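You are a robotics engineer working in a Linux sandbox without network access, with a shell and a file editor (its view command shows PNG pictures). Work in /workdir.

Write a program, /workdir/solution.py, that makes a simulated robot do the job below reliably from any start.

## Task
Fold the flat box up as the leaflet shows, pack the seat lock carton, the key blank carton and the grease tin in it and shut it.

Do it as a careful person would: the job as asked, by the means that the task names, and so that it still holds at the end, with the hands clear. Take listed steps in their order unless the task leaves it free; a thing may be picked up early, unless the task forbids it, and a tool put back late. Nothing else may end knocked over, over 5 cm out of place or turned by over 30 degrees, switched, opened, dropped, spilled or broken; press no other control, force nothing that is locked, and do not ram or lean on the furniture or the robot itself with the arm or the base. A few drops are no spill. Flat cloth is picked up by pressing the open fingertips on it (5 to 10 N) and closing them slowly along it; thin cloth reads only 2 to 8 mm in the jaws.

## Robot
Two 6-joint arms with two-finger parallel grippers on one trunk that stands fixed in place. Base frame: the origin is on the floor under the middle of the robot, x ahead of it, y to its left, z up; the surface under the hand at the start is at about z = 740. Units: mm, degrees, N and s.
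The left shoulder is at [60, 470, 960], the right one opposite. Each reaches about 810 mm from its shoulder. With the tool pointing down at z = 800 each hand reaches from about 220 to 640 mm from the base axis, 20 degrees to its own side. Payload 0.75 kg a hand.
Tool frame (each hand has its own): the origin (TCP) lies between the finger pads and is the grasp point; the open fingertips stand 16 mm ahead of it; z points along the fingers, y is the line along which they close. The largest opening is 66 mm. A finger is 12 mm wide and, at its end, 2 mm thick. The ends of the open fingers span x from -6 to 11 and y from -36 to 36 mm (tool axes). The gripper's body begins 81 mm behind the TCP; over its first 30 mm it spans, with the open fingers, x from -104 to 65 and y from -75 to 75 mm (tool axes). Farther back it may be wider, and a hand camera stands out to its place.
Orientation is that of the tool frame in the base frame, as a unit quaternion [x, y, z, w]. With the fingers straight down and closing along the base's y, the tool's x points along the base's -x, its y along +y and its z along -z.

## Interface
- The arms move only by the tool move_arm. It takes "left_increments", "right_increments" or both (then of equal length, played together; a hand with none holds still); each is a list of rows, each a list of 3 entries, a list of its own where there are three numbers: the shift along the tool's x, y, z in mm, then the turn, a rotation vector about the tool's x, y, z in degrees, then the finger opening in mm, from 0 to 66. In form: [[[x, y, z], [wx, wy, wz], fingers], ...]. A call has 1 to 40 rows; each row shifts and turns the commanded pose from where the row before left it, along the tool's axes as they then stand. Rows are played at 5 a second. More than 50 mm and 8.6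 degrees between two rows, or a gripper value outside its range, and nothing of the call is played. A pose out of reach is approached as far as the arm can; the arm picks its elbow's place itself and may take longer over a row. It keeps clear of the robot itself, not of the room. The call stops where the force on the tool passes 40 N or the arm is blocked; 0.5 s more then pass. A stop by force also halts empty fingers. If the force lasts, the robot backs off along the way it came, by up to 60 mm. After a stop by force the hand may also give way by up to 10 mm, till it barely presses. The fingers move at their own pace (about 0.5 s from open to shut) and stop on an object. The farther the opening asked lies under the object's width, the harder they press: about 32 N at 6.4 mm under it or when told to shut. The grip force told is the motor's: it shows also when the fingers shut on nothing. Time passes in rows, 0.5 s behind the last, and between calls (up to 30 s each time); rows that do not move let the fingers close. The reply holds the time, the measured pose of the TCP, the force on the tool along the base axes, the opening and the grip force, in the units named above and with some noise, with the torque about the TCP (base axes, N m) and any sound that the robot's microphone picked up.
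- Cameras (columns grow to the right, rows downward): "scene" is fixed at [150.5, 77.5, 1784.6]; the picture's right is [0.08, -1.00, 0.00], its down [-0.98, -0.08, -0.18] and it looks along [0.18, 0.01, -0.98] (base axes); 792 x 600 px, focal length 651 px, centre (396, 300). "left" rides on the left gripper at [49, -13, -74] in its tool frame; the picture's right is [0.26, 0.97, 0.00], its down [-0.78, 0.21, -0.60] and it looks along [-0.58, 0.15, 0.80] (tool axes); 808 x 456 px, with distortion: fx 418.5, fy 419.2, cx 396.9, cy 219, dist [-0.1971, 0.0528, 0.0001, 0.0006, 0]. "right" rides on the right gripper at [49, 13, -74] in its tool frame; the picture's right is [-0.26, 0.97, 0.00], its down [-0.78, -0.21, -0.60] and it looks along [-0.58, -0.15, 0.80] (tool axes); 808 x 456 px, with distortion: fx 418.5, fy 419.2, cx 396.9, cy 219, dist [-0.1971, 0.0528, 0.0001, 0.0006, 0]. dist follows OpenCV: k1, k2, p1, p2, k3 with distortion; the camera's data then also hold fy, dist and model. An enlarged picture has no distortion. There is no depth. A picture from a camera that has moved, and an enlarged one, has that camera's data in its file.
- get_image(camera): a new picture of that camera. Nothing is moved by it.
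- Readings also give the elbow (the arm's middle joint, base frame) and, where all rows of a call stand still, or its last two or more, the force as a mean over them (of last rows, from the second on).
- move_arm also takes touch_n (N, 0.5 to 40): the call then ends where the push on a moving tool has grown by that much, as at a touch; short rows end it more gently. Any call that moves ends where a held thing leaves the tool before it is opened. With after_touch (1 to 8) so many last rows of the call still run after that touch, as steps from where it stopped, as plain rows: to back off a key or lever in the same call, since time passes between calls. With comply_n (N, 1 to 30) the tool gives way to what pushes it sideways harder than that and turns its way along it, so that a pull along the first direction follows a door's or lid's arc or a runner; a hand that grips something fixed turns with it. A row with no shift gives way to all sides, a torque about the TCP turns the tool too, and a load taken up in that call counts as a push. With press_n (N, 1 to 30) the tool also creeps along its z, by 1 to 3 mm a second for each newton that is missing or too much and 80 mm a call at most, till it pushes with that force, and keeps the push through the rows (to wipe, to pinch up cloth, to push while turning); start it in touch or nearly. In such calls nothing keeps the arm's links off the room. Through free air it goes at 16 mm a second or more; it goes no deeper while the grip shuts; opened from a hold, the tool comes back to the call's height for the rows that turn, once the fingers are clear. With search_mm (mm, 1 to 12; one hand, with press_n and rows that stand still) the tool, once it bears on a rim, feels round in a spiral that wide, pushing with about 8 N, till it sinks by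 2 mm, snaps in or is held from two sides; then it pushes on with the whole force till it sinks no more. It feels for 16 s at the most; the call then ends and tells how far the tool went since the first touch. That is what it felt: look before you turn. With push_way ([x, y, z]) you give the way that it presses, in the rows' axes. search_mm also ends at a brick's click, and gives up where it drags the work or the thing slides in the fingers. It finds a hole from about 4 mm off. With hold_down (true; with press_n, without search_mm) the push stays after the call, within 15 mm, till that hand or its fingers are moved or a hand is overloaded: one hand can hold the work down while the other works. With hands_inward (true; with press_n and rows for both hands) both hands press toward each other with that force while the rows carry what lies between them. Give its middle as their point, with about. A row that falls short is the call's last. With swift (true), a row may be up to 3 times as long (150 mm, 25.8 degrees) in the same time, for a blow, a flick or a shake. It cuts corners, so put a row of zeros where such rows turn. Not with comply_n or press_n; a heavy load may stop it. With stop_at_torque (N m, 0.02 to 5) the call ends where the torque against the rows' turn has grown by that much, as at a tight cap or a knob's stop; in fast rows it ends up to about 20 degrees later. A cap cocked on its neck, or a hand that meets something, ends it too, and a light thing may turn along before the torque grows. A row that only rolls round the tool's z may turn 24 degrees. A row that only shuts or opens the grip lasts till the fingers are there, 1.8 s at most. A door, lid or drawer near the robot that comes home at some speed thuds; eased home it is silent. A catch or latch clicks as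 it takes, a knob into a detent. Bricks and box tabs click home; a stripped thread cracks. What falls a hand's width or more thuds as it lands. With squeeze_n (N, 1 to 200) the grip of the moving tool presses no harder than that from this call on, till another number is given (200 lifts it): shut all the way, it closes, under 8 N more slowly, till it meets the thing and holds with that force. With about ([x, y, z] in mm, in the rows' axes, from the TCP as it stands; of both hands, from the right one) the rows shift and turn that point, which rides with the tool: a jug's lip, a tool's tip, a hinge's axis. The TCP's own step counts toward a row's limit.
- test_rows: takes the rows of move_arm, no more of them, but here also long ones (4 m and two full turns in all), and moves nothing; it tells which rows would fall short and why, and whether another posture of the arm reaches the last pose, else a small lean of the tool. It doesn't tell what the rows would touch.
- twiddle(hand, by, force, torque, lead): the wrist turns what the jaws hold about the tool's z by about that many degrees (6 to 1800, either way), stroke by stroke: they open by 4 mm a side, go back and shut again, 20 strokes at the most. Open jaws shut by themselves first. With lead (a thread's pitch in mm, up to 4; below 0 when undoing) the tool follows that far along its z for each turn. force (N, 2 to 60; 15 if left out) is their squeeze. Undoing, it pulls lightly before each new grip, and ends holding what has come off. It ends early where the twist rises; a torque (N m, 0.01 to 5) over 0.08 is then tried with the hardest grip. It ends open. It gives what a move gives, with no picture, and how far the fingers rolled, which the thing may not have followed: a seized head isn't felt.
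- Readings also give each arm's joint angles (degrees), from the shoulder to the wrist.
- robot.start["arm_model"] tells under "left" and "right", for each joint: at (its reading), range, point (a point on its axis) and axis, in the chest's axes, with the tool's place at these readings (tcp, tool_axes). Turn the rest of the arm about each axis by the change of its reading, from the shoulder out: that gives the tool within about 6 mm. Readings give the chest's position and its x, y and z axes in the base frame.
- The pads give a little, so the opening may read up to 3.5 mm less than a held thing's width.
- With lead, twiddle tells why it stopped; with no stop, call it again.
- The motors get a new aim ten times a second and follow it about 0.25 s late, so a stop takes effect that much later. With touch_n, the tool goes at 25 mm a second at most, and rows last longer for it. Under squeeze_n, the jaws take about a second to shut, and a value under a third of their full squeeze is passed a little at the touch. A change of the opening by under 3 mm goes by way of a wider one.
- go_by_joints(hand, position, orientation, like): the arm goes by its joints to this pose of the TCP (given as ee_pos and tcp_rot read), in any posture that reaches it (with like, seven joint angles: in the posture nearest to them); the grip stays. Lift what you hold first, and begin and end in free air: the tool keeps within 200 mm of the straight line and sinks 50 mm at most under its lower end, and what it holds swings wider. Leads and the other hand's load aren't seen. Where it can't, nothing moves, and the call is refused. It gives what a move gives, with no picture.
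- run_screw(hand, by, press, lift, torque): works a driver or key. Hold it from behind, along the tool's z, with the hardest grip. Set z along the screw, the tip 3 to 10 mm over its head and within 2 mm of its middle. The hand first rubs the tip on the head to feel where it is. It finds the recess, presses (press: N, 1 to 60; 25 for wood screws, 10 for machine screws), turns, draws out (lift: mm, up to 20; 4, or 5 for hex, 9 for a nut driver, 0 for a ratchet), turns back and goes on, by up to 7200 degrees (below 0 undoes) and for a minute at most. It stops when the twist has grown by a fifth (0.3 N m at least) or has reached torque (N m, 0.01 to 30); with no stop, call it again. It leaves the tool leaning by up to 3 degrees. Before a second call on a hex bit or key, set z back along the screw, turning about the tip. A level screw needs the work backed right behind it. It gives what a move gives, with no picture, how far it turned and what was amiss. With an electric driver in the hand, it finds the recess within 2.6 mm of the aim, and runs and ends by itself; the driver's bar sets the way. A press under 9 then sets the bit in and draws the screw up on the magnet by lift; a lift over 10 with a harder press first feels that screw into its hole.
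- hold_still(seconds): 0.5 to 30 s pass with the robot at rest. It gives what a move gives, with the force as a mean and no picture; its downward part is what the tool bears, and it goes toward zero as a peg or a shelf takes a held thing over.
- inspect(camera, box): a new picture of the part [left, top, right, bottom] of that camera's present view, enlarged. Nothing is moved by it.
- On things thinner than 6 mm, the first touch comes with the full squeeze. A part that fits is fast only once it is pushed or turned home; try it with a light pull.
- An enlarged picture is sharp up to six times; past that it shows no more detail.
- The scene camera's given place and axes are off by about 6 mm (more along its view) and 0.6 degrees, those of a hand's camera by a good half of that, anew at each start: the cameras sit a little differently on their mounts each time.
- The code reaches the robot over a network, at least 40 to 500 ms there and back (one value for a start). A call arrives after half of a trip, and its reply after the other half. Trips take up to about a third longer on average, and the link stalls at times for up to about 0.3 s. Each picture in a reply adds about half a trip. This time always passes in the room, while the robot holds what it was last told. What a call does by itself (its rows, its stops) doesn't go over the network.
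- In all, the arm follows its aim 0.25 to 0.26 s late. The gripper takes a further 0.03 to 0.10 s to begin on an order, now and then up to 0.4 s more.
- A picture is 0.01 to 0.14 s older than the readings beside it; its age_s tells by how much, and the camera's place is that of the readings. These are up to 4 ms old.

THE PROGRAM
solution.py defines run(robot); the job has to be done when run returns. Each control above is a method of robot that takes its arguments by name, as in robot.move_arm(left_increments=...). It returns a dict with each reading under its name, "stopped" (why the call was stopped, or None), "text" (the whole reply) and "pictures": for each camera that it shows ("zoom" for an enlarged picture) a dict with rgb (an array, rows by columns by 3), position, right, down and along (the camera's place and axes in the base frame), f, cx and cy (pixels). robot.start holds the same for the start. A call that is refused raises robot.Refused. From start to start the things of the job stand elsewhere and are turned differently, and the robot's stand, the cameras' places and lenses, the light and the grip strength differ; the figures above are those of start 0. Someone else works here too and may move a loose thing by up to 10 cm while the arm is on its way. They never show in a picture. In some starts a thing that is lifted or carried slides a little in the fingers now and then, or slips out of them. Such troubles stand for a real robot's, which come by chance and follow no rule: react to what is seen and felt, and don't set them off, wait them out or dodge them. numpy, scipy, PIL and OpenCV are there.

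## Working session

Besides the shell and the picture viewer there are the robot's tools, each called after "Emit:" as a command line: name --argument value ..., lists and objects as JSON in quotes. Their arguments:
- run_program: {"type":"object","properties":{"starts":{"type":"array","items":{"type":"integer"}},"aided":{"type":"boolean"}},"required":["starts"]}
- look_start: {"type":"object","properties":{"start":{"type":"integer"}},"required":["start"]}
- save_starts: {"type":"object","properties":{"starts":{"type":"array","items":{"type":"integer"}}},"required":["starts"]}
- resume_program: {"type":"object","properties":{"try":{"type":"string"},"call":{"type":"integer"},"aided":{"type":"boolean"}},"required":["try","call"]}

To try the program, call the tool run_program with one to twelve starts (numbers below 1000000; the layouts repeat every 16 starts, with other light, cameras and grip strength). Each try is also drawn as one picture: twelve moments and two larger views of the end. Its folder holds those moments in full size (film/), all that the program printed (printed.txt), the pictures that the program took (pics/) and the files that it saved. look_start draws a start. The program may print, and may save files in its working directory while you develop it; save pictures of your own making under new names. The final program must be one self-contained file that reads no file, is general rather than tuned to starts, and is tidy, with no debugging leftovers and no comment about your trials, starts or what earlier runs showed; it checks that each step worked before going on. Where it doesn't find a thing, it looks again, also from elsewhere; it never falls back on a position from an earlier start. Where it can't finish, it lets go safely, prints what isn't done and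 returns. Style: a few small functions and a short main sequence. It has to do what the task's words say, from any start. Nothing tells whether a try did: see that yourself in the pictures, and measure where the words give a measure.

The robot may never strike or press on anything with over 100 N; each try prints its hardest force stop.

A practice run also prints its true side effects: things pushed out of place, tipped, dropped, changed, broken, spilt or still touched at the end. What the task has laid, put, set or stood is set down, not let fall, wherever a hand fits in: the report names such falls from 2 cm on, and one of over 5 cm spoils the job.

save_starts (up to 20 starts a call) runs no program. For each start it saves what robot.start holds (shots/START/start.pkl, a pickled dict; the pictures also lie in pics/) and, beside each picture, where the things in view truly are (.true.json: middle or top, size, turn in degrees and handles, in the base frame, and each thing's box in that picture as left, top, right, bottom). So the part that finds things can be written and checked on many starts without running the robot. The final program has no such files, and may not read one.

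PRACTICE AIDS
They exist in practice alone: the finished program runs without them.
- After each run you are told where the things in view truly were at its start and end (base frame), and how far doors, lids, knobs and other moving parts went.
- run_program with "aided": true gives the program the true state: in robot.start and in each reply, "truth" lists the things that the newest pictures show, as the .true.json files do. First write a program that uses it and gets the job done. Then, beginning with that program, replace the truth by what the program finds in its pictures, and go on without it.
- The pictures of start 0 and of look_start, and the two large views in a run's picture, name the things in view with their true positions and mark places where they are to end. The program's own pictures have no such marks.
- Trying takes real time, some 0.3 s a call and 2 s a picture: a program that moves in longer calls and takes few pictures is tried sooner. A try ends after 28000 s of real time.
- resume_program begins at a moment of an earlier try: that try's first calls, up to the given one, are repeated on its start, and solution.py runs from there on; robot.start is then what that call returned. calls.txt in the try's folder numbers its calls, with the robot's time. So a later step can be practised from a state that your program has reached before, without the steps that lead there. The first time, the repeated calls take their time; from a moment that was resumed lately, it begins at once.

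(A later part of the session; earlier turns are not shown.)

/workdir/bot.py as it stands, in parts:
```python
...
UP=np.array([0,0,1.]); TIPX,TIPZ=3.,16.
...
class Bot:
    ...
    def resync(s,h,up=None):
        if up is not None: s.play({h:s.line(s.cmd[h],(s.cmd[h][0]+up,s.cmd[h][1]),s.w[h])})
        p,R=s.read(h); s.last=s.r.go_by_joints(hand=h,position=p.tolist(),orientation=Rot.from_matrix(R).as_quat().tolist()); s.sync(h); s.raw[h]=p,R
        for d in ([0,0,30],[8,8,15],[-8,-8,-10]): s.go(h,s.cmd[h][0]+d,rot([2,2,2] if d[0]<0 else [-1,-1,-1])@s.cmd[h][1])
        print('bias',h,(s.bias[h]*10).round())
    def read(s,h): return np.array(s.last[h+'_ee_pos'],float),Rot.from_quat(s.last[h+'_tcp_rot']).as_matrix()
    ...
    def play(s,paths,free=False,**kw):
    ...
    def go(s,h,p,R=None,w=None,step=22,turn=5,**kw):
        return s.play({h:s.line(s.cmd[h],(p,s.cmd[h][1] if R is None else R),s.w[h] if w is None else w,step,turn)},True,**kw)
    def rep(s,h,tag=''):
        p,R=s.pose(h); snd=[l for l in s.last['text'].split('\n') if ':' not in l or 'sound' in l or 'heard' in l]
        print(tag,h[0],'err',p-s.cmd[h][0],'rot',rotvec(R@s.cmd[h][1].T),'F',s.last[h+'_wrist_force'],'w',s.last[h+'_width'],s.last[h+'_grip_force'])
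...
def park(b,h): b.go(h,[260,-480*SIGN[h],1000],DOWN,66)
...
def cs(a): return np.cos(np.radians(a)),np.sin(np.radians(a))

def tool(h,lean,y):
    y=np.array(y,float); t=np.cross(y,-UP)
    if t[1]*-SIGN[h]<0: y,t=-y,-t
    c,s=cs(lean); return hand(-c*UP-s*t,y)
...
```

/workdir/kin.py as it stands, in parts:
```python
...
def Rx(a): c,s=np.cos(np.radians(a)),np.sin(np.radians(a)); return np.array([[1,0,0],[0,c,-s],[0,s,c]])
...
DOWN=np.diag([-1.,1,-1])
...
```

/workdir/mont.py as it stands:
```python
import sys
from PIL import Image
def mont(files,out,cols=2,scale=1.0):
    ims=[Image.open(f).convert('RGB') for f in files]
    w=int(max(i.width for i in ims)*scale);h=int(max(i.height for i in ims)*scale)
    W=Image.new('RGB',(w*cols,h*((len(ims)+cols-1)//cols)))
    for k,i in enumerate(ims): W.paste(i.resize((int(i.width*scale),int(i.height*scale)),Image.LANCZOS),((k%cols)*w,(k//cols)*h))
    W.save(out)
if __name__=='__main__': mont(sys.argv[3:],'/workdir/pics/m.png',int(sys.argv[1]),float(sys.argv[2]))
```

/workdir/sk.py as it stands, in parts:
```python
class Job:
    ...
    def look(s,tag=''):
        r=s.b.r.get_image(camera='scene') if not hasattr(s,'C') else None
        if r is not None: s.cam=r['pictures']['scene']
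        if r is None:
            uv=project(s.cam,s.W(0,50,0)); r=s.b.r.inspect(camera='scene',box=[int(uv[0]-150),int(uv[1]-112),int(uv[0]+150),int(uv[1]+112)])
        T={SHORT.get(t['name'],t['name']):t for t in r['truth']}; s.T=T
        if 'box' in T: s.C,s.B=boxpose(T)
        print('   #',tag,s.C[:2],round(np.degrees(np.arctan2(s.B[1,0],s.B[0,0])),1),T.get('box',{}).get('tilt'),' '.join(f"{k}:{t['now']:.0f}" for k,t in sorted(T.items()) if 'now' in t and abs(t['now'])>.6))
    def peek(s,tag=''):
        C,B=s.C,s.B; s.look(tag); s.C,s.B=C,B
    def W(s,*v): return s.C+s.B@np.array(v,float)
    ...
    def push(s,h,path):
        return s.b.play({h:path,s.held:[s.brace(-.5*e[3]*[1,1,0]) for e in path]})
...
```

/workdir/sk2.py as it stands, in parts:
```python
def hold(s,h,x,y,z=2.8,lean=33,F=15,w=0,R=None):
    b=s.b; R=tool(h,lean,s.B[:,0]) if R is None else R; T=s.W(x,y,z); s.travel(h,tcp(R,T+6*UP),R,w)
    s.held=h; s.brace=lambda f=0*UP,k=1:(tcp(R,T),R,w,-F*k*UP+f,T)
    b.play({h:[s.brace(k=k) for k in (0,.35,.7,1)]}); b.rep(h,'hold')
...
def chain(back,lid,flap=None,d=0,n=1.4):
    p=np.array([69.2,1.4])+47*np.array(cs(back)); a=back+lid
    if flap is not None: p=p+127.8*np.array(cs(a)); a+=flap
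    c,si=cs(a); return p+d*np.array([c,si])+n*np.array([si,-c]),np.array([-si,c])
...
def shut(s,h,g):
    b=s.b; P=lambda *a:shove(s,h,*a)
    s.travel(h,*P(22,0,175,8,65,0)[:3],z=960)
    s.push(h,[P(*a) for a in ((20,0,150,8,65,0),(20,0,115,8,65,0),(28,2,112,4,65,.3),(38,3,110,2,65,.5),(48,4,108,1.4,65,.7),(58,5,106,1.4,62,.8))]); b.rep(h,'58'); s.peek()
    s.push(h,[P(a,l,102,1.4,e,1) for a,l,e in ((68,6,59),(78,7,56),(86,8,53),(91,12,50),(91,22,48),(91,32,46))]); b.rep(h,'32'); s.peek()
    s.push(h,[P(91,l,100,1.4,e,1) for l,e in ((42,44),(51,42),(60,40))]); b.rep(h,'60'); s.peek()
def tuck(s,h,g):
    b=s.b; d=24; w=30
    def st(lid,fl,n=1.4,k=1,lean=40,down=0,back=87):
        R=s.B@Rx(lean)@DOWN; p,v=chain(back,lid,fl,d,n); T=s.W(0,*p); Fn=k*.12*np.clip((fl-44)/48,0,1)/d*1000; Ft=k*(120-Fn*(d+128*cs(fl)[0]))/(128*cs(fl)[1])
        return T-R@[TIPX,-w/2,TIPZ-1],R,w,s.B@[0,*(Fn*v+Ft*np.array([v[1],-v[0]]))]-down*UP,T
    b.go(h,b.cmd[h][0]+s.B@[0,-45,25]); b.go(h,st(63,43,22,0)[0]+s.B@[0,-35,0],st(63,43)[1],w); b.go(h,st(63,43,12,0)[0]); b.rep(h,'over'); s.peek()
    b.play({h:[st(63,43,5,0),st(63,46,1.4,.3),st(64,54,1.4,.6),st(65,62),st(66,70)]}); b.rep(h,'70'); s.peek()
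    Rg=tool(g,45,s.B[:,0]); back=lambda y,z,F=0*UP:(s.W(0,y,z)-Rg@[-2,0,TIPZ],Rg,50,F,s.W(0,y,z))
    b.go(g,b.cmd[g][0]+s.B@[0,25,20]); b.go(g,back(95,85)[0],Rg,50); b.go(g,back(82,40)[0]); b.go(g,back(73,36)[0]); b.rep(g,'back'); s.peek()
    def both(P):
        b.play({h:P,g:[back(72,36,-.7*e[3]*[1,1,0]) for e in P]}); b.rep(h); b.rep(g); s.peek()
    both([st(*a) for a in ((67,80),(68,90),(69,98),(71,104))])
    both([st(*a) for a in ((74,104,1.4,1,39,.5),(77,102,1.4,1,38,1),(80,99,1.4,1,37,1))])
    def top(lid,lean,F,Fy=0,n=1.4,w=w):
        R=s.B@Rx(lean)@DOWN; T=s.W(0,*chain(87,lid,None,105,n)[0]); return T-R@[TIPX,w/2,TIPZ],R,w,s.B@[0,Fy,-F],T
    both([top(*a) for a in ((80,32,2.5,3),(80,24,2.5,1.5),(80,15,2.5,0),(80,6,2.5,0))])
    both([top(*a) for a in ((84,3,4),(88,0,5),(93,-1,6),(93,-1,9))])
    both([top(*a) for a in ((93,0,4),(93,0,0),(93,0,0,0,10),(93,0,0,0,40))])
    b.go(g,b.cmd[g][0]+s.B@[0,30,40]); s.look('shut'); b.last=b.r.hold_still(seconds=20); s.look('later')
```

Emit:
resume_program --try "051_start0" --call 334 --aided true

```text
start 0: the program ran to its end; ended at 596 s after 86 calls; force stops 1, the hardest at 40 N; side effects: none; picture: runs/053_start0/film.png
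truly, at the start (base frame, mm): flat box middle [374.0, 86.0, 741.0], turned 9.0 degrees; seat lock carton middle [328.0, -274.0, 751.0], turned -96.0 degrees; flat box inside top [374.0, 88.0, 743.0], turned 9.0 degrees; key blank carton middle [487.0, -122.0, 749.0], turned 166.0 degrees; grease tin middle [358.0, 450.0, 750.0], turned -23.0 degrees; flat box inner wall middle [397.0, -58.0, 741.0], turned to 0.0 degrees (shut 90.0, open 0.0); flat box wall top middle [393.0, -32.0, 741.0], turned to -0.0 degrees (shut 90.0, open 0.0); flat box left front ear middle [285.0, -24.0, 741.0], turned to -0.0 degrees (shut 90.0, open 0.0); flat box front wall middle [389.0, -5.0, 741.0], turned to -0.0 degrees (shut 90.0, open 0.0); flat box lid middle [345.0, 264.0, 741.0], turned to 0.0 degrees (shut 90.0, open 0.0); flat box back wall middle [359.0, 178.0, 741.0], turned to -0.0 degrees (shut 90.0, open 0.0); flat box left side middle [270.0, 70.0, 741.0], turned to -0.0 degrees (shut 90.0, open 0.0); flat box right front ear middle [493.0, 9.0, 741.0], turned to -0.0 degrees (shut 90.0, open 0.0); flat box right lid wing middle [438.0, 282.0, 741.0], turned to 0.0 degrees (shut 90.0, open 0.0); flat box left lid wing middle [251.0, 252.0, 741.0], turned to 0.0 degrees (shut 90.0, open 0.0); flat box right back ear middle [463.0, 194.0, 741.0], turned to 0.0 degrees (shut 90.0, open 0.0)
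truly, at the end (base frame, mm): flat box middle [391.0, -14.0, 741.0], turned 1.0 degrees; seat lock carton middle [392.0, 29.0, 754.0], turned -177.0 degrees; flat box inside top [391.0, -12.0, 743.0], turned 1.0 degrees; key blank carton middle [430.0, -32.0, 752.0], turned -180.0 degrees; grease tin middle [360.0, -26.0, 753.0], turned -24.0 degrees; flat box lid flap middle [390.0, 67.0, 918.0], turned to 41.2 degrees (shut 90.0, open 0.0); flat box lid middle [389.0, 83.0, 841.0], turned to 44.9 degrees (shut 90.0, open 0.0); flat box left lid wing middle [313.0, 64.0, 843.0], turned to 90.2 degrees (shut 90.0, open 0.0)
truly, parts that move: flat box inner wall turns from 90 (shut) to 0 (open) degrees: 0 at the start, 0 to 95.8 on the way, 87.9 at the end; flat box wall top turns from 90 (shut) to 0 (open) degrees: -0 at the start, -0 to 91.3 on the way, 91.2 at the end; flat box left front ear turns from 90 (shut) to 0 (open) degrees: -0 at the start, -0 to 89.7 on the way, 89.6 at the end; flat box front wall turns from 90 (shut) to 0 (open) degrees: -0 at the start, -0 to 89.6 on the way, 89.4 at the end; flat box lid turns from 90 (shut) to 0 (open) degrees: 0 at the start, -0.5 to 77.3 on the way, 44.9 at the end; flat box back wall turns from 90 (shut) to 0 (open) degrees: -0 at the start, -0.1 to 90.5 on the way, 85.5 at the end; flat box left side turns from 90 (shut) to 0 (open) degrees: -0 at the start, -0 to 89.3 on the way, 89.3 at the end; flat box right front ear turns from 90 (shut) to 0 (open) degrees: -0 at the start, -0 to -0 on the way, -0 at the end
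.0 25.1
   #  [390.2 -15. ] 0.8 0 back:90 fear-:90 flap:40 front:89 inner:96 lid:61 side+:89 side-:89 top:83 wing+:92 wing-:91
over r err [0.5 0.2 1.4] rot [-0.1 -0.1  0.3] F [-6.6, -5.9, 1.4] w 30.0 0.1
   #  [388.6 -17.8] 0.3 0 back:90 fear-:90 flap:39 front:89 inner:96 lid:62 side+:89 side-:89 top:83 wing+:92 wing-:91
70 r err [ 0.   1.  -1.3] rot [ 0.2 -0.2 -0.1] F [1.1, -0.7, 4.5] w 30.0 0.3
   #  [387.4 -14.4] -0.3 0 back:85 fear-:90 flap:48 front:89 inner:96 lid:74 side+:89 side-:89 top:83 wing+:92 wing-:91
back l err [ 1.8  2.3 -1.8] rot [ 0.1 -0.2  0.3] F [-6.0, 7.2, 5.3] w 50.0 0.1
   #  [387.3 -14. ] -0.3 0 back:86 bear+:89 bear-:89 fear-:90 flap:49 front:89 inner:96 lid:74 top:83 wing+:91 wing-:91
 r err [ 4.5 -2.7  3.9] rot [ 0.2 -0.2 -0.6] F [-7.4, -15.5, 11.1] w 30.3 0.9
 l err [ 4.9  3.3 -2. ] rot [0.3 0.  0.6] F [-7.1, 12.2, 4.8] w 50.0 0.0
   #  [390.7 -14. ] 1.4 0 back:85 bear+:89 bear-:89 fear-:90 flap:84 front:89 inner:96 lid:77 top:83 wing+:91 wing-:91
 r err [10.3  0.2 12. ] rot [ 1.3 -0.7 -1.6] F [-4.8, -13.1, 17.1] w 30.7 2.8
 l err [ 7.7  5.7 -2.8] rot [0.3 0.3 1.2] F [-5.5, 11.7, 2.2] w 50.0 0.0
   #  [393.7 -12. ] 2.1 0 back:86 bear+:89 bear-:89 fear-:90 flap:87 front:90 inner:88 lid:77 top:91 wing+:91 wing-:90
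 r err [7.4 1.4 8. ] rot [ 1.1 -0.7 -0.9] F [-3.9, -6.0, 8.8] w 30.3 0.8
 l err [ 5.8  3.6 -2.6] rot [ 0.3 -0.1  0.8] F [-2.1, 5.4, 1.2] w 50.0 0.0
   #  [392.4 -14. ] 1.3 0 back:86 bear+:89 bear-:89 flap:86 front:89 inner:88 lid:77 side+:89 top:91 wing+:91 wing-:90
  NOTE stopped in row 4 (right hand): the force on the tool passed its limit at 40 N (the readings are from after the stop); the commanded pose is now the measured one
 r err [0. 0. 0.] rot [0. 0. 0.] F [2.5, 3.4, 3.9] w 30.0 0.0
 l err [0. 0. 0.] rot [0. 0. 0.] F [-1.0, 1.6, 1.8] w 50.0 0.2
   #  [392.3 -14. ] 1.2 0 back:86 bear+:89 bear-:89 fear-:90 flap:53 front:89 inner:88 lid:77 top:91 wing+:91 wing-:90
 r err [2.2 1.2 1.6] rot [ 0.4 -0.1 -0.4] F [2.6, 1.6, -5.2] w 30.0 0.0
 l err [-1.8  1.5 -2. ] rot [0.2 0.2 0. ] F [7.3, -5.3, -7.9] w 50.0 0.0
   #  [391.7 -13. ] 1.2 0 back:90 bear+:90 bear-:90 fear-:90 flap:38 front:89 inner:88 lid:70 top:91 wing+:91 wing-:90
   # shut [391.7 -13. ] 1.2 0 back:89 bear+:90 bear-:90 fear-:90 flap:40 front:89 inner:88 lid:70 top:91 wing+:91 wing-:90
   # later [391.7 -13. ] 1.2 0 back:86 bear+:90 bear-:90 fear-:90 flap:40 front:89 inner:88 lid:70 top:91 wing+:91 wing-:90
   # end [391. -14.] 1.0 0 flap:41 lid:45 wing-:90
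```

```bash
cd /workdir && cut -c1-200 runs/053_start0/printed.txt | head -38
```

```text
   # start [394.  -8.] 1.0 0 flap:44 wing+:92 wing-:91
bias left [-1.  4.  9. -1. -1.  1.]
bias right [-1.  3. 11.  1. -2. -1.]
{'name': 'seat lock carton', 'centre': [328.0, -274.0, 751.0], 'size': [85.0, 42.0, 22.0], 'yaw': -96.0, 'tilt': 0, 'foot_top_z': [740.0, 762.0]}
5.842805533501412 84.0 0.9999999999999998 -20
grip r err [ 0.5  1.6 -1.3] rot [-0.  -0.1  0.2] F [1.5, 0.3, 3.1] w 41.4 13.1
set r err [-0.7  0.1 -0.2] rot [-0.2  0.1  0.1] F [-6.5, -13.0, 5.4] w 41.4 12.7
open r err [-1.   0.2 -1.3] rot [-0.2  0.1  0.1] F [-4.5, -7.2, 3.3] w 47.4 0.0
   #  [394.2  -7.8] 0.6 0 back:24 bear+:90 bear-:90 front:89 inner:96 side+:89 side-:89 top:83 wing+:92 wing-:91
{'name': 'seat lock carton', 'centre': [394.0, 28.0, 754.0], 'size': [85.0, 42.0, 22.0], 'yaw': -178.0, 'tilt': 0, 'foot_top_z': [743.0, 765.0]}
{'name': 'key blank carton', 'centre': [450.0, -382.0, 749.0], 'size': [62.0, 34.0, 18.0], 'yaw': -154.0, 'tilt': 0, 'foot_top_z': [740.0, 758.0]}
12.19965287686888 26.0 0.9999999999999998 -20
grip r err [ 0.4 -0.5 -0.3] rot [-0.  -0.2  0.2] F [0.6, 0.0, 2.9] w 33.3 13.0
set r err [-1.5 -0.7  0.7] rot [-0.   0.2 -0.1] F [-8.2, -10.4, 10.5] w 33.3 12.1
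open r err [-2.1 -0.6 -1.7] rot [-0.   0.2 -0. ] F [-5.9, -8.5, 6.3] w 40.3 0.1
   #  [394.2 -15.2] 0.8 0 back:24 bear+:89 bear-:90 fear-:90 front:89 inner:96 side+:89 side-:89 top:83 wing+:92
{'name': 'key blank carton', 'centre': [428.0, -31.0, 752.0], 'size': [62.0, 34.0, 18.0], 'yaw': -178.0, 'tilt': 0, 'foot_top_z': [743.0, 761.0]}
{'name': 'grease tin', 'centre': [358.0, 450.0, 750.0], 'size': [44.0, 44.0, 20.0], 'yaw': -23.0, 'tilt': 0, 'foot_top_z': [740.0, 760.0]}
13.057343275039276 91.0 91.0 20
grip l err [ 1.5  0.2 -0.2] rot [ 0.  -0.2 -0. ] F [2.7, 0.5, 2.4] w 42.2 15.5
set l err [-1.1 -0.6  0.5] rot [ 0.1 -0.1 -0.3] F [-7.1, 11.0, 8.9] w 42.2 15.5
open l err [-1.5 -0.7  0.8] rot [ 0.1  0.2 -0.3] F [-0.6, 0.0, 0.0] w 50.3 0.1
   #  [390.2 -15.4] 1.0 0 back:23 bear+:89 bear-:89 fear-:90 front:89 inner:96 side+:89 side-:89 top:83 wing-:91
{'name': 'grease tin', 'centre': [358.0, -27.0, 753.0], 'size': [44.0, 44.0, 20.0], 'yaw': -24.0, 'tilt': 0, 'foot_top_z': [743.0, 763.0]}
   # packed [390. -15.] 1.0 0 flap:44 wing+:92 wing-:91
hold r err [ 3.6 -0.6  0.9] rot [ 0.2 -0.3 -0.5] F [3.7, 0.0, 17.7] w 59.9 0.0
   #  [390.2 -15. ] 0.8 0 back:23 bear+:89 bear-:89 fear-:90 front:89 inner:96 side+:89 side-:89 top:83 wing+:92
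58 l err [-0.5  0.6 -0.1] rot [-0.3 -0.2 -0. ] F [-0.8, 0.3, -5.8] w 0.0 24.9
   #  [390.2 -15. ] 0.8 0 back:57 fear-:90 flap:44 front:89 inner:96 lid:6 side+:89 side-:89 top:83 wing+:92 wing-:91
32 l err [ 0.7  0.6 -2.2] rot [0.1 0.1 0. ] F [-8.0, 8.6, 1.0] w 0.0 25.0
   #  [390.2 -15. ] 0.8 0 back:90 fear-:90 flap:44 front:90 inner:96 lid:33 side+:89 side-:89 top:83 wing+:92 wing-:91
60 l err [ 2.5  3.  -1.1] rot [0.1 0.4 0.2] F [-11.1, 13.7, 5.4] w 0.0 25.1
   #  [390.2 -15. ] 0.8 0 back:90 fear-:90 flap:40 front:89 inner:96 lid:61 side+:89 side-:89 top:83 wing+:92 wing-:91
over r err [0.5 0.2 1.4] rot [-0.1 -0.1  0.3] F [-6.6, -5.9, 1.4] w 30.0 0.1
   #  [388.6 -17.8] 0.3 0 back:90 fear-:90 flap:39 front:89 inner:96 lid:62 side+:89 side-:89 top:83 wing+:92 wing-:91
70 r err [ 0.   1.  -1.3] rot [ 0.2 -0.2 -0.1] F [1.1, -0.7, 4.5] w 30.0 0.3
   #  [387.4 -14.4] -0.3 0 back:85 fear-:90 flap:48 front:89 inner:96 lid:74 side+:89 side-:89 top:83 wing+:92 wing-:91
back l err [ 1.8  2.3 -1.8] rot [ 0.1 -0.2  0.3] F [-6.0, 7.2, 5.3] w 50.0 0.1
```

```bash
cd /workdir
python3 - <<'E'
s=open('sk2.py').read()
a=s.index('def tuck')
s=s[:a]+'''def tuck(s,h,g):
    b=s.b
    def st(a,fl,d,lean,back=85,n=1.4,k=1,down=0,w=31):
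        R=s.B@Rx(lean)@DOWN; p,v=chain(back,a-back,fl,d,n); T=s.W(0,*p); Fn=k*.12*np.clip((fl-42)/48,0,1)/d*1000; Ft=k*(120-Fn*(d+128*cs(fl)[0]))/(128*cs(fl)[1])
        return T-R@[TIPX,-w/2,TIPZ-1],R,w,s.B@[0,*(Fn*v+Ft*np.array([v[1],-v[0]]))]-down*UP,T
    b.go(h,b.cmd[h][0]+s.B@[0,-45,25]); b.go(h,st(144,41,28,40,89,24)[0]+s.B@[0,-35,0],st(144,41,28,40)[1],31); b.go(h,st(144,41,28,40,89,13)[0]); b.rep(h,'over'); s.peek()
    b.play({h:[st(144,41,28,40,89,6,0),st(144,44,28,40,89,1.4,.3),st(145,50,28,40,88,1.4,.6),st(146,57,28,40,86)]}); b.rep(h,'57'); s.peek()
    Rg=tool(g,45,s.B[:,0]); back=lambda y,z,F=0*UP:(s.W(0,y,z)-Rg@[-2,0,TIPZ],Rg,50,F,s.W(0,y,z))
    b.go(g,b.cmd[g][0]+s.B@[0,25,20]); b.go(g,back(95,85)[0],Rg,50); b.go(g,back(82,40)[0]); b.go(g,back(73,36)[0]); b.rep(g,'back'); s.peek()
    def both(P):
        b.play({h:P,g:[back(72,36,-.7*e[3]*[1,1,0]) for e in P]}); b.rep(h); b.rep(g); s.peek()
    both([st(*a) for a in ((146,67,27,35),(146,77,26,30),(146,87,25,25),(146,97,24,22),(146,106,24,20))])
    both([st(a,f,24,l,down=.5) for a,f,l in ((151,106,24),(156,106,29),(160,105,33))])
    both([st(a,f,24,l,down=.8) for a,f,l in ((164,103,37),(168,100,40))])
    def top(a,lean,F,Fy=0,w=48,n=1.4):
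        R=s.B@Rx(lean)@DOWN; T=s.W(0,*chain(86,a-86,None,104,n)[0]); return T-R@[TIPX,w/2,TIPZ],R,w,s.B@[0,Fy,-F],T
    both([top(*a) for a in ((168,32,2,3,33),(168,24,2,1.5,37),(168,15,2,0,42),(168,6,2,0))])
    both([top(*a) for a in ((172,3,3),(176,0,4),(180,0,5),(183,0,7))])
    both([top(*a) for a in ((182,0,3),(180,0,0),(180,0,0,0,48,10),(180,0,0,0,48,40))])
    b.go(g,b.cmd[g][0]+s.B@[0,30,40]); s.look('shut'); b.last=b.r.hold_still(seconds=20); s.look('later')
'''
s=s.replace("s.push(h,[P(91,l,100,1.4,e,1) for l,e in ((42,44),(51,42),(60,40))])","s.push(h,[P(89,l,d,1.4,e,1) for l,d,e in ((42,96,48),(49,93,49),(55,90,50))])").replace("(91,22,48),(91,32,46)","(90,22,48),(90,32,48)")
open('sk2.py','w').write(s)
E
cat > e26.py <<'E'
def run(robot):
    j=Job(robot); b=j.b
    b.resync('left'); b.resync('right')
    hold(j,'right',0,-63,50,45,14,60); j.look(); shut(j,'left','right')
    tuck(j,'right','left'); park(b,'left'); park(b,'right'); j.look('end')
E
./mk sk.py sk2.py e26.py; python3 -c "import solution"; sed -n '372,392p' runs/053_start0/calls.txt | tr '\n' ';'
```

```text
372 509.3 s move_arm;373 512.2 s move_arm;374 513.0 s move_arm;375 514.9 s move_arm;376 515.0 s inspect;377 516.6 s move_arm;378 516.7 s get_image;379 522.2 s move_arm;380 522.3 s inspect;381 526.6 s move_arm;382 528.2 s move_arm;383 529.6 s move_arm;384 529.7 s inspect;385 534.2 s move_arm;386 536.6 s move_arm;387 538.4 s move_arm;388 538.5 s inspect;389 540.5 s move_arm;390 540.6 s inspect;391 541.9 s move_arm;392 542.0 s inspect;
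```

Emit:
resume_program --try "053_start0" --call 380 --aided true

```text
start 0: the program ran to its end; ended at 604 s after 51 calls; force stops 0; side effects: none; picture: runs/054_start0/film.png
truly, at the start (base frame, mm): flat box middle [374.0, 86.0, 741.0], turned 9.0 degrees; seat lock carton middle [328.0, -274.0, 751.0], turned -96.0 degrees; flat box inside top [374.0, 88.0, 743.0], turned 9.0 degrees; key blank carton middle [487.0, -122.0, 749.0], turned 166.0 degrees; grease tin middle [358.0, 450.0, 750.0], turned -23.0 degrees; flat box inner wall middle [397.0, -58.0, 741.0], turned to 0.0 degrees (shut 90.0, open 0.0); flat box wall top middle [393.0, -32.0, 741.0], turned to -0.0 degrees (shut 90.0, open 0.0); flat box left front ear middle [285.0, -24.0, 741.0], turned to -0.0 degrees (shut 90.0, open 0.0); flat box front wall middle [389.0, -5.0, 741.0], turned to -0.0 degrees (shut 90.0, open 0.0); flat box lid middle [345.0, 264.0, 741.0], turned to 0.0 degrees (shut 90.0, open 0.0); flat box back wall middle [359.0, 178.0, 741.0], turned to -0.0 degrees (shut 90.0, open 0.0); flat box left side middle [270.0, 70.0, 741.0], turned to -0.0 degrees (shut 90.0, open 0.0); flat box right front ear middle [493.0, 9.0, 741.0], turned to -0.0 degrees (shut 90.0, open 0.0); flat box right lid wing middle [438.0, 282.0, 741.0], turned to 0.0 degrees (shut 90.0, open 0.0); flat box left lid wing middle [251.0, 252.0, 741.0], turned to 0.0 degrees (shut 90.0, open 0.0); flat box right back ear middle [463.0, 194.0, 741.0], turned to 0.0 degrees (shut 90.0, open 0.0)
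truly, at the end (base frame, mm): flat box middle [388.0, -21.0, 741.0], turned 1.0 degrees; flat box inside top [388.0, -19.0, 743.0], turned 1.0 degrees; grease tin middle [355.0, -32.0, 753.0], turned -24.0 degrees
truly, parts that move: flat box inner wall turns from 90 (shut) to 0 (open) degrees: 0 at the start, 0 to 95.8 on the way, 84.4 at the end; flat box wall top turns from 90 (shut) to 0 (open) degrees: -0 at the start, -0 to 94.9 on the way, 94.7 at the end; flat box left front ear turns from 90 (shut) to 0 (open) degrees: -0 at the start, -0 to 90.7 on the way, 89.6 at the end; flat box front wall turns from 90 (shut) to 0 (open) degrees: -0 at the start, -0 to 90.5 on the way, 89.4 at the end; flat box lid turns from 90 (shut) to 0 (open) degrees: 0 at the start, -0.5 to 95.5 on the way, 95.3 at the end; flat box back wall turns from 90 (shut) to 0 (open) degrees: -0 at the start, -0 to 90.5 on the way, 87.5 at the end; flat box left side turns from 90 (shut) to 0 (open) degrees: -0 at the start, -0 to 89.8 on the way, 89.8 at the end; flat box right front ear turns from 90 (shut) to 0 (open) degrees: -0 at the start, -0 to -0 on the way, -0 at the end
wing+:92 wing-:91
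over r err [-0.1  0.  -0. ] rot [-0.1  0.  -0.2] F [-7.0, -7.2, 3.4] w 31.1 0.0
   #  [389.4 -28. ] 1.3 0 back:90 bear+:90 bear-:90 flap:46 front:89 inner:84 lid:49 side+:90 top:95 wing+:92 wing-:91
57 r err [ 0.8 -0.7 -1.4] rot [ 0.3  0.1 -0.3] F [2.7, -1.2, 5.3] w 31.1 0.3
   #  [389.4 -24.2] 1.1 0 back:83 bear+:89 bear-:89 flap:62 front:89 inner:84 lid:65 side+:90 top:95 wing+:91 wing-:91
back l err [ 0.8 -0.6 -0. ] rot [-0.  -0.2  0.1] F [-4.3, 5.1, 4.6] w 50.0 0.2
   #  [389.4 -24. ] 1.3 0 back:83 bear+:89 bear-:89 flap:62 front:89 inner:84 lid:66 side+:90 top:95 wing+:91 wing-:91
 r err [ 0.9  0.8 -0.8] rot [ 0.2  0.1 -0.3] F [-8.5, -14.2, 4.1] w 31.4 1.4
 l err [ 1.7 -0.4 -0.3] rot [-0.   0.1  0.4] F [-5.7, 9.4, 4.0] w 50.0 0.0
   #  [389.4 -19.2] 1.1 0 back:83 bear+:89 bear-:89 flap:120 front:89 inner:84 lid:66 side+:90 top:95 wing+:91 wing-:91
 r err [-0.5  3.8 -0.1] rot [0.1 0.  0.4] F [7.2, 2.9, -0.1] w 31.4 1.3
 l err [ 0.2 -1.9 -0.2] rot [-0.1  0.2  0.2] F [-6.2, 9.2, 3.0] w 50.0 0.1
   #  [388.4 -20. ] 1.3 0 back:85 bear+:89 bear-:89 flap:123 front:89 inner:84 lid:74 side+:90 top:95 wing+:91 wing-:91
 r err [-0.9  4.7  0.6] rot [ 0.1 -0.1  0.4] F [2.2, -1.0, 4.8] w 31.8 1.9
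 l err [ 0.  -2.3 -0.1] rot [-0.1  0.2  0.2] F [-4.5, 7.8, 2.2] w 50.0 0.0
   #  [388.4 -20. ] 1.3 0 back:86 bear+:89 bear-:89 flap:122 front:89 inner:84 lid:81 side+:90 top:95 wing+:91 wing-:91
 r err [-1.1  2.9 -0.6] rot [ 0.3 -0.   0.1] F [-7.3, -8.2, 2.5] w 48.5 0.3
 l err [ 0.  -2.4 -0.2] rot [-0.   0.1  0.1] F [-0.2, 0.2, 1.9] w 50.0 0.1
   #  [387.9 -21.1] 0.8 0 back:88 bear+:89 bear-:90 flap:94 front:89 inner:84 lid:80 side+:90 top:95 wing+:91 wing-:91
 r err [-1.4  2.   0.9] rot [ 0.1  0.  -0.3] F [-0.6, 0.5, 15.0] w 47.7 0.0
 l err [ 0.  -2.3 -0.3] rot [-0.1  0.2  0.2] F [0.0, -0.1, 1.4] w 50.0 0.1
   #  [387.9 -21.1] 0.8 0 back:88 bear+:90 bear-:90 flap:84 front:89 inner:84 lid:96 side+:90 top:95 wing+:91 wing-:91
 r err [1.3 4.4 0.4] rot [ 0.1 -0.  -0.2] F [2.1, 2.8, -5.9] w 48.1 0.0
 l err [ 0.  -2.2 -0.4] rot [-0.1  0.2  0.2] F [0.0, 0.1, 0.3] w 50.0 0.2
   #  [387.9 -21.1] 0.8 0 back:88 bear+:89 bear-:89 flap:84 front:89 inner:84 lid:95 side+:90 top:95 wing+:91 wing-:91
   # shut [387.9 -21.1] 0.8 0 back:88 bear+:89 bear-:89 flap:84 front:89 inner:84 lid:95 side+:90 top:95 wing+:91 wing-:91
   # later [387.9 -21.1] 0.8 0 back:88 bear+:89 bear-:89 flap:84 front:89 inner:84 lid:95 side+:90 top:95 wing+:91 wing-:91
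   # end [388. -21.] 1.0 0
```

```bash
cd /workdir && cut -c1-200 runs/054_start0/printed.txt | head -20
```

```text
   # start [390. -15.] 1.0 0 flap:44 wing+:92 wing-:91
bias left [ 2.  5. 10. -1. -2.  1.]
bias right [-1.  3. 10. -0. -1. -2.]
hold r err [-1.3  1.9  0.9] rot [ 0.1 -0.1  0.3] F [0.4, 0.1, 22.0] w 59.9 0.1
   #  [390.8 -15. ] 0.8 0 back:23 bear+:89 bear-:89 fear-:91 front:90 inner:90 side+:89 side-:89 top:89 wing-:91
58 l err [0.  0.1 1.5] rot [-0.1 -0.1 -0.2] F [-0.6, 0.9, -6.7] w 0.0 25.3
   #  [390.8 -19.2] 1.0 0 back:56 bear-:89 flap:44 front:90 inner:85 lid:6 side+:90 side-:90 top:95 wing+:92 wing-:91
32 l err [1.9 1.  0.4] rot [0.1 0.  0.1] F [-7.4, 9.1, 3.4] w 0.0 24.7
   #  [390.8 -19.2] 1.0 0 back:90 bear+:90 flap:44 front:90 inner:85 lid:29 side+:90 side-:90 top:95 wing+:92 wing-:91
60 l err [ 2.2  0.5 -0.2] rot [-0.1 -0.3 -0. ] F [-6.3, 7.4, 5.1] w 0.0 24.4
   #  [390.8 -19.2] 1.0 0 back:90 bear+:90 flap:44 front:90 inner:85 lid:52 side+:90 side-:90 top:95 wing+:92 wing-:91
over r err [-0.1  0.  -0. ] rot [-0.1  0.  -0.2] F [-7.0, -7.2, 3.4] w 31.1 0.0
   #  [389.4 -28. ] 1.3 0 back:90 bear+:90 bear-:90 flap:46 front:89 inner:84 lid:49 side+:90 top:95 wing+:92 wing-:91
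57 r err [ 0.8 -0.7 -1.4] rot [ 0.3  0.1 -0.3] F [2.7, -1.2, 5.3] w 31.1 0.3
   #  [389.4 -24.2] 1.1 0 back:83 bear+:89 bear-:89 flap:62 front:89 inner:84 lid:65 side+:90 top:95 wing+:91 wing-:91
back l err [ 0.8 -0.6 -0. ] rot [-0.  -0.2  0.1] F [-4.3, 5.1, 4.6] w 50.0 0.2
   #  [389.4 -24. ] 1.3 0 back:83 bear+:89 bear-:89 flap:62 front:89 inner:84 lid:66 side+:90 top:95 wing+:91 wing-:91
 r err [ 0.9  0.8 -0.8] rot [ 0.2  0.1 -0.3] F [-8.5, -14.2, 4.1] w 31.4 1.4
 l err [ 1.7 -0.4 -0.3] rot [-0.   0.1  0.4] F [-5.7, 9.4, 4.0] w 50.0 0.0
   #  [389.4 -19.2] 1.1 0 back:83 bear+:89 bear-:89 flap:120 front:89 inner:84 lid:66 side+:90 top:95 wing+:91 wing-:91
```

```bash
cd /workdir
f=$(ls runs/054_start0/pics/*zoom.png | tail -1); python3 mont.py 2 1 $f runs/054_start0/film/11*.png
```

```text
(no output)
```

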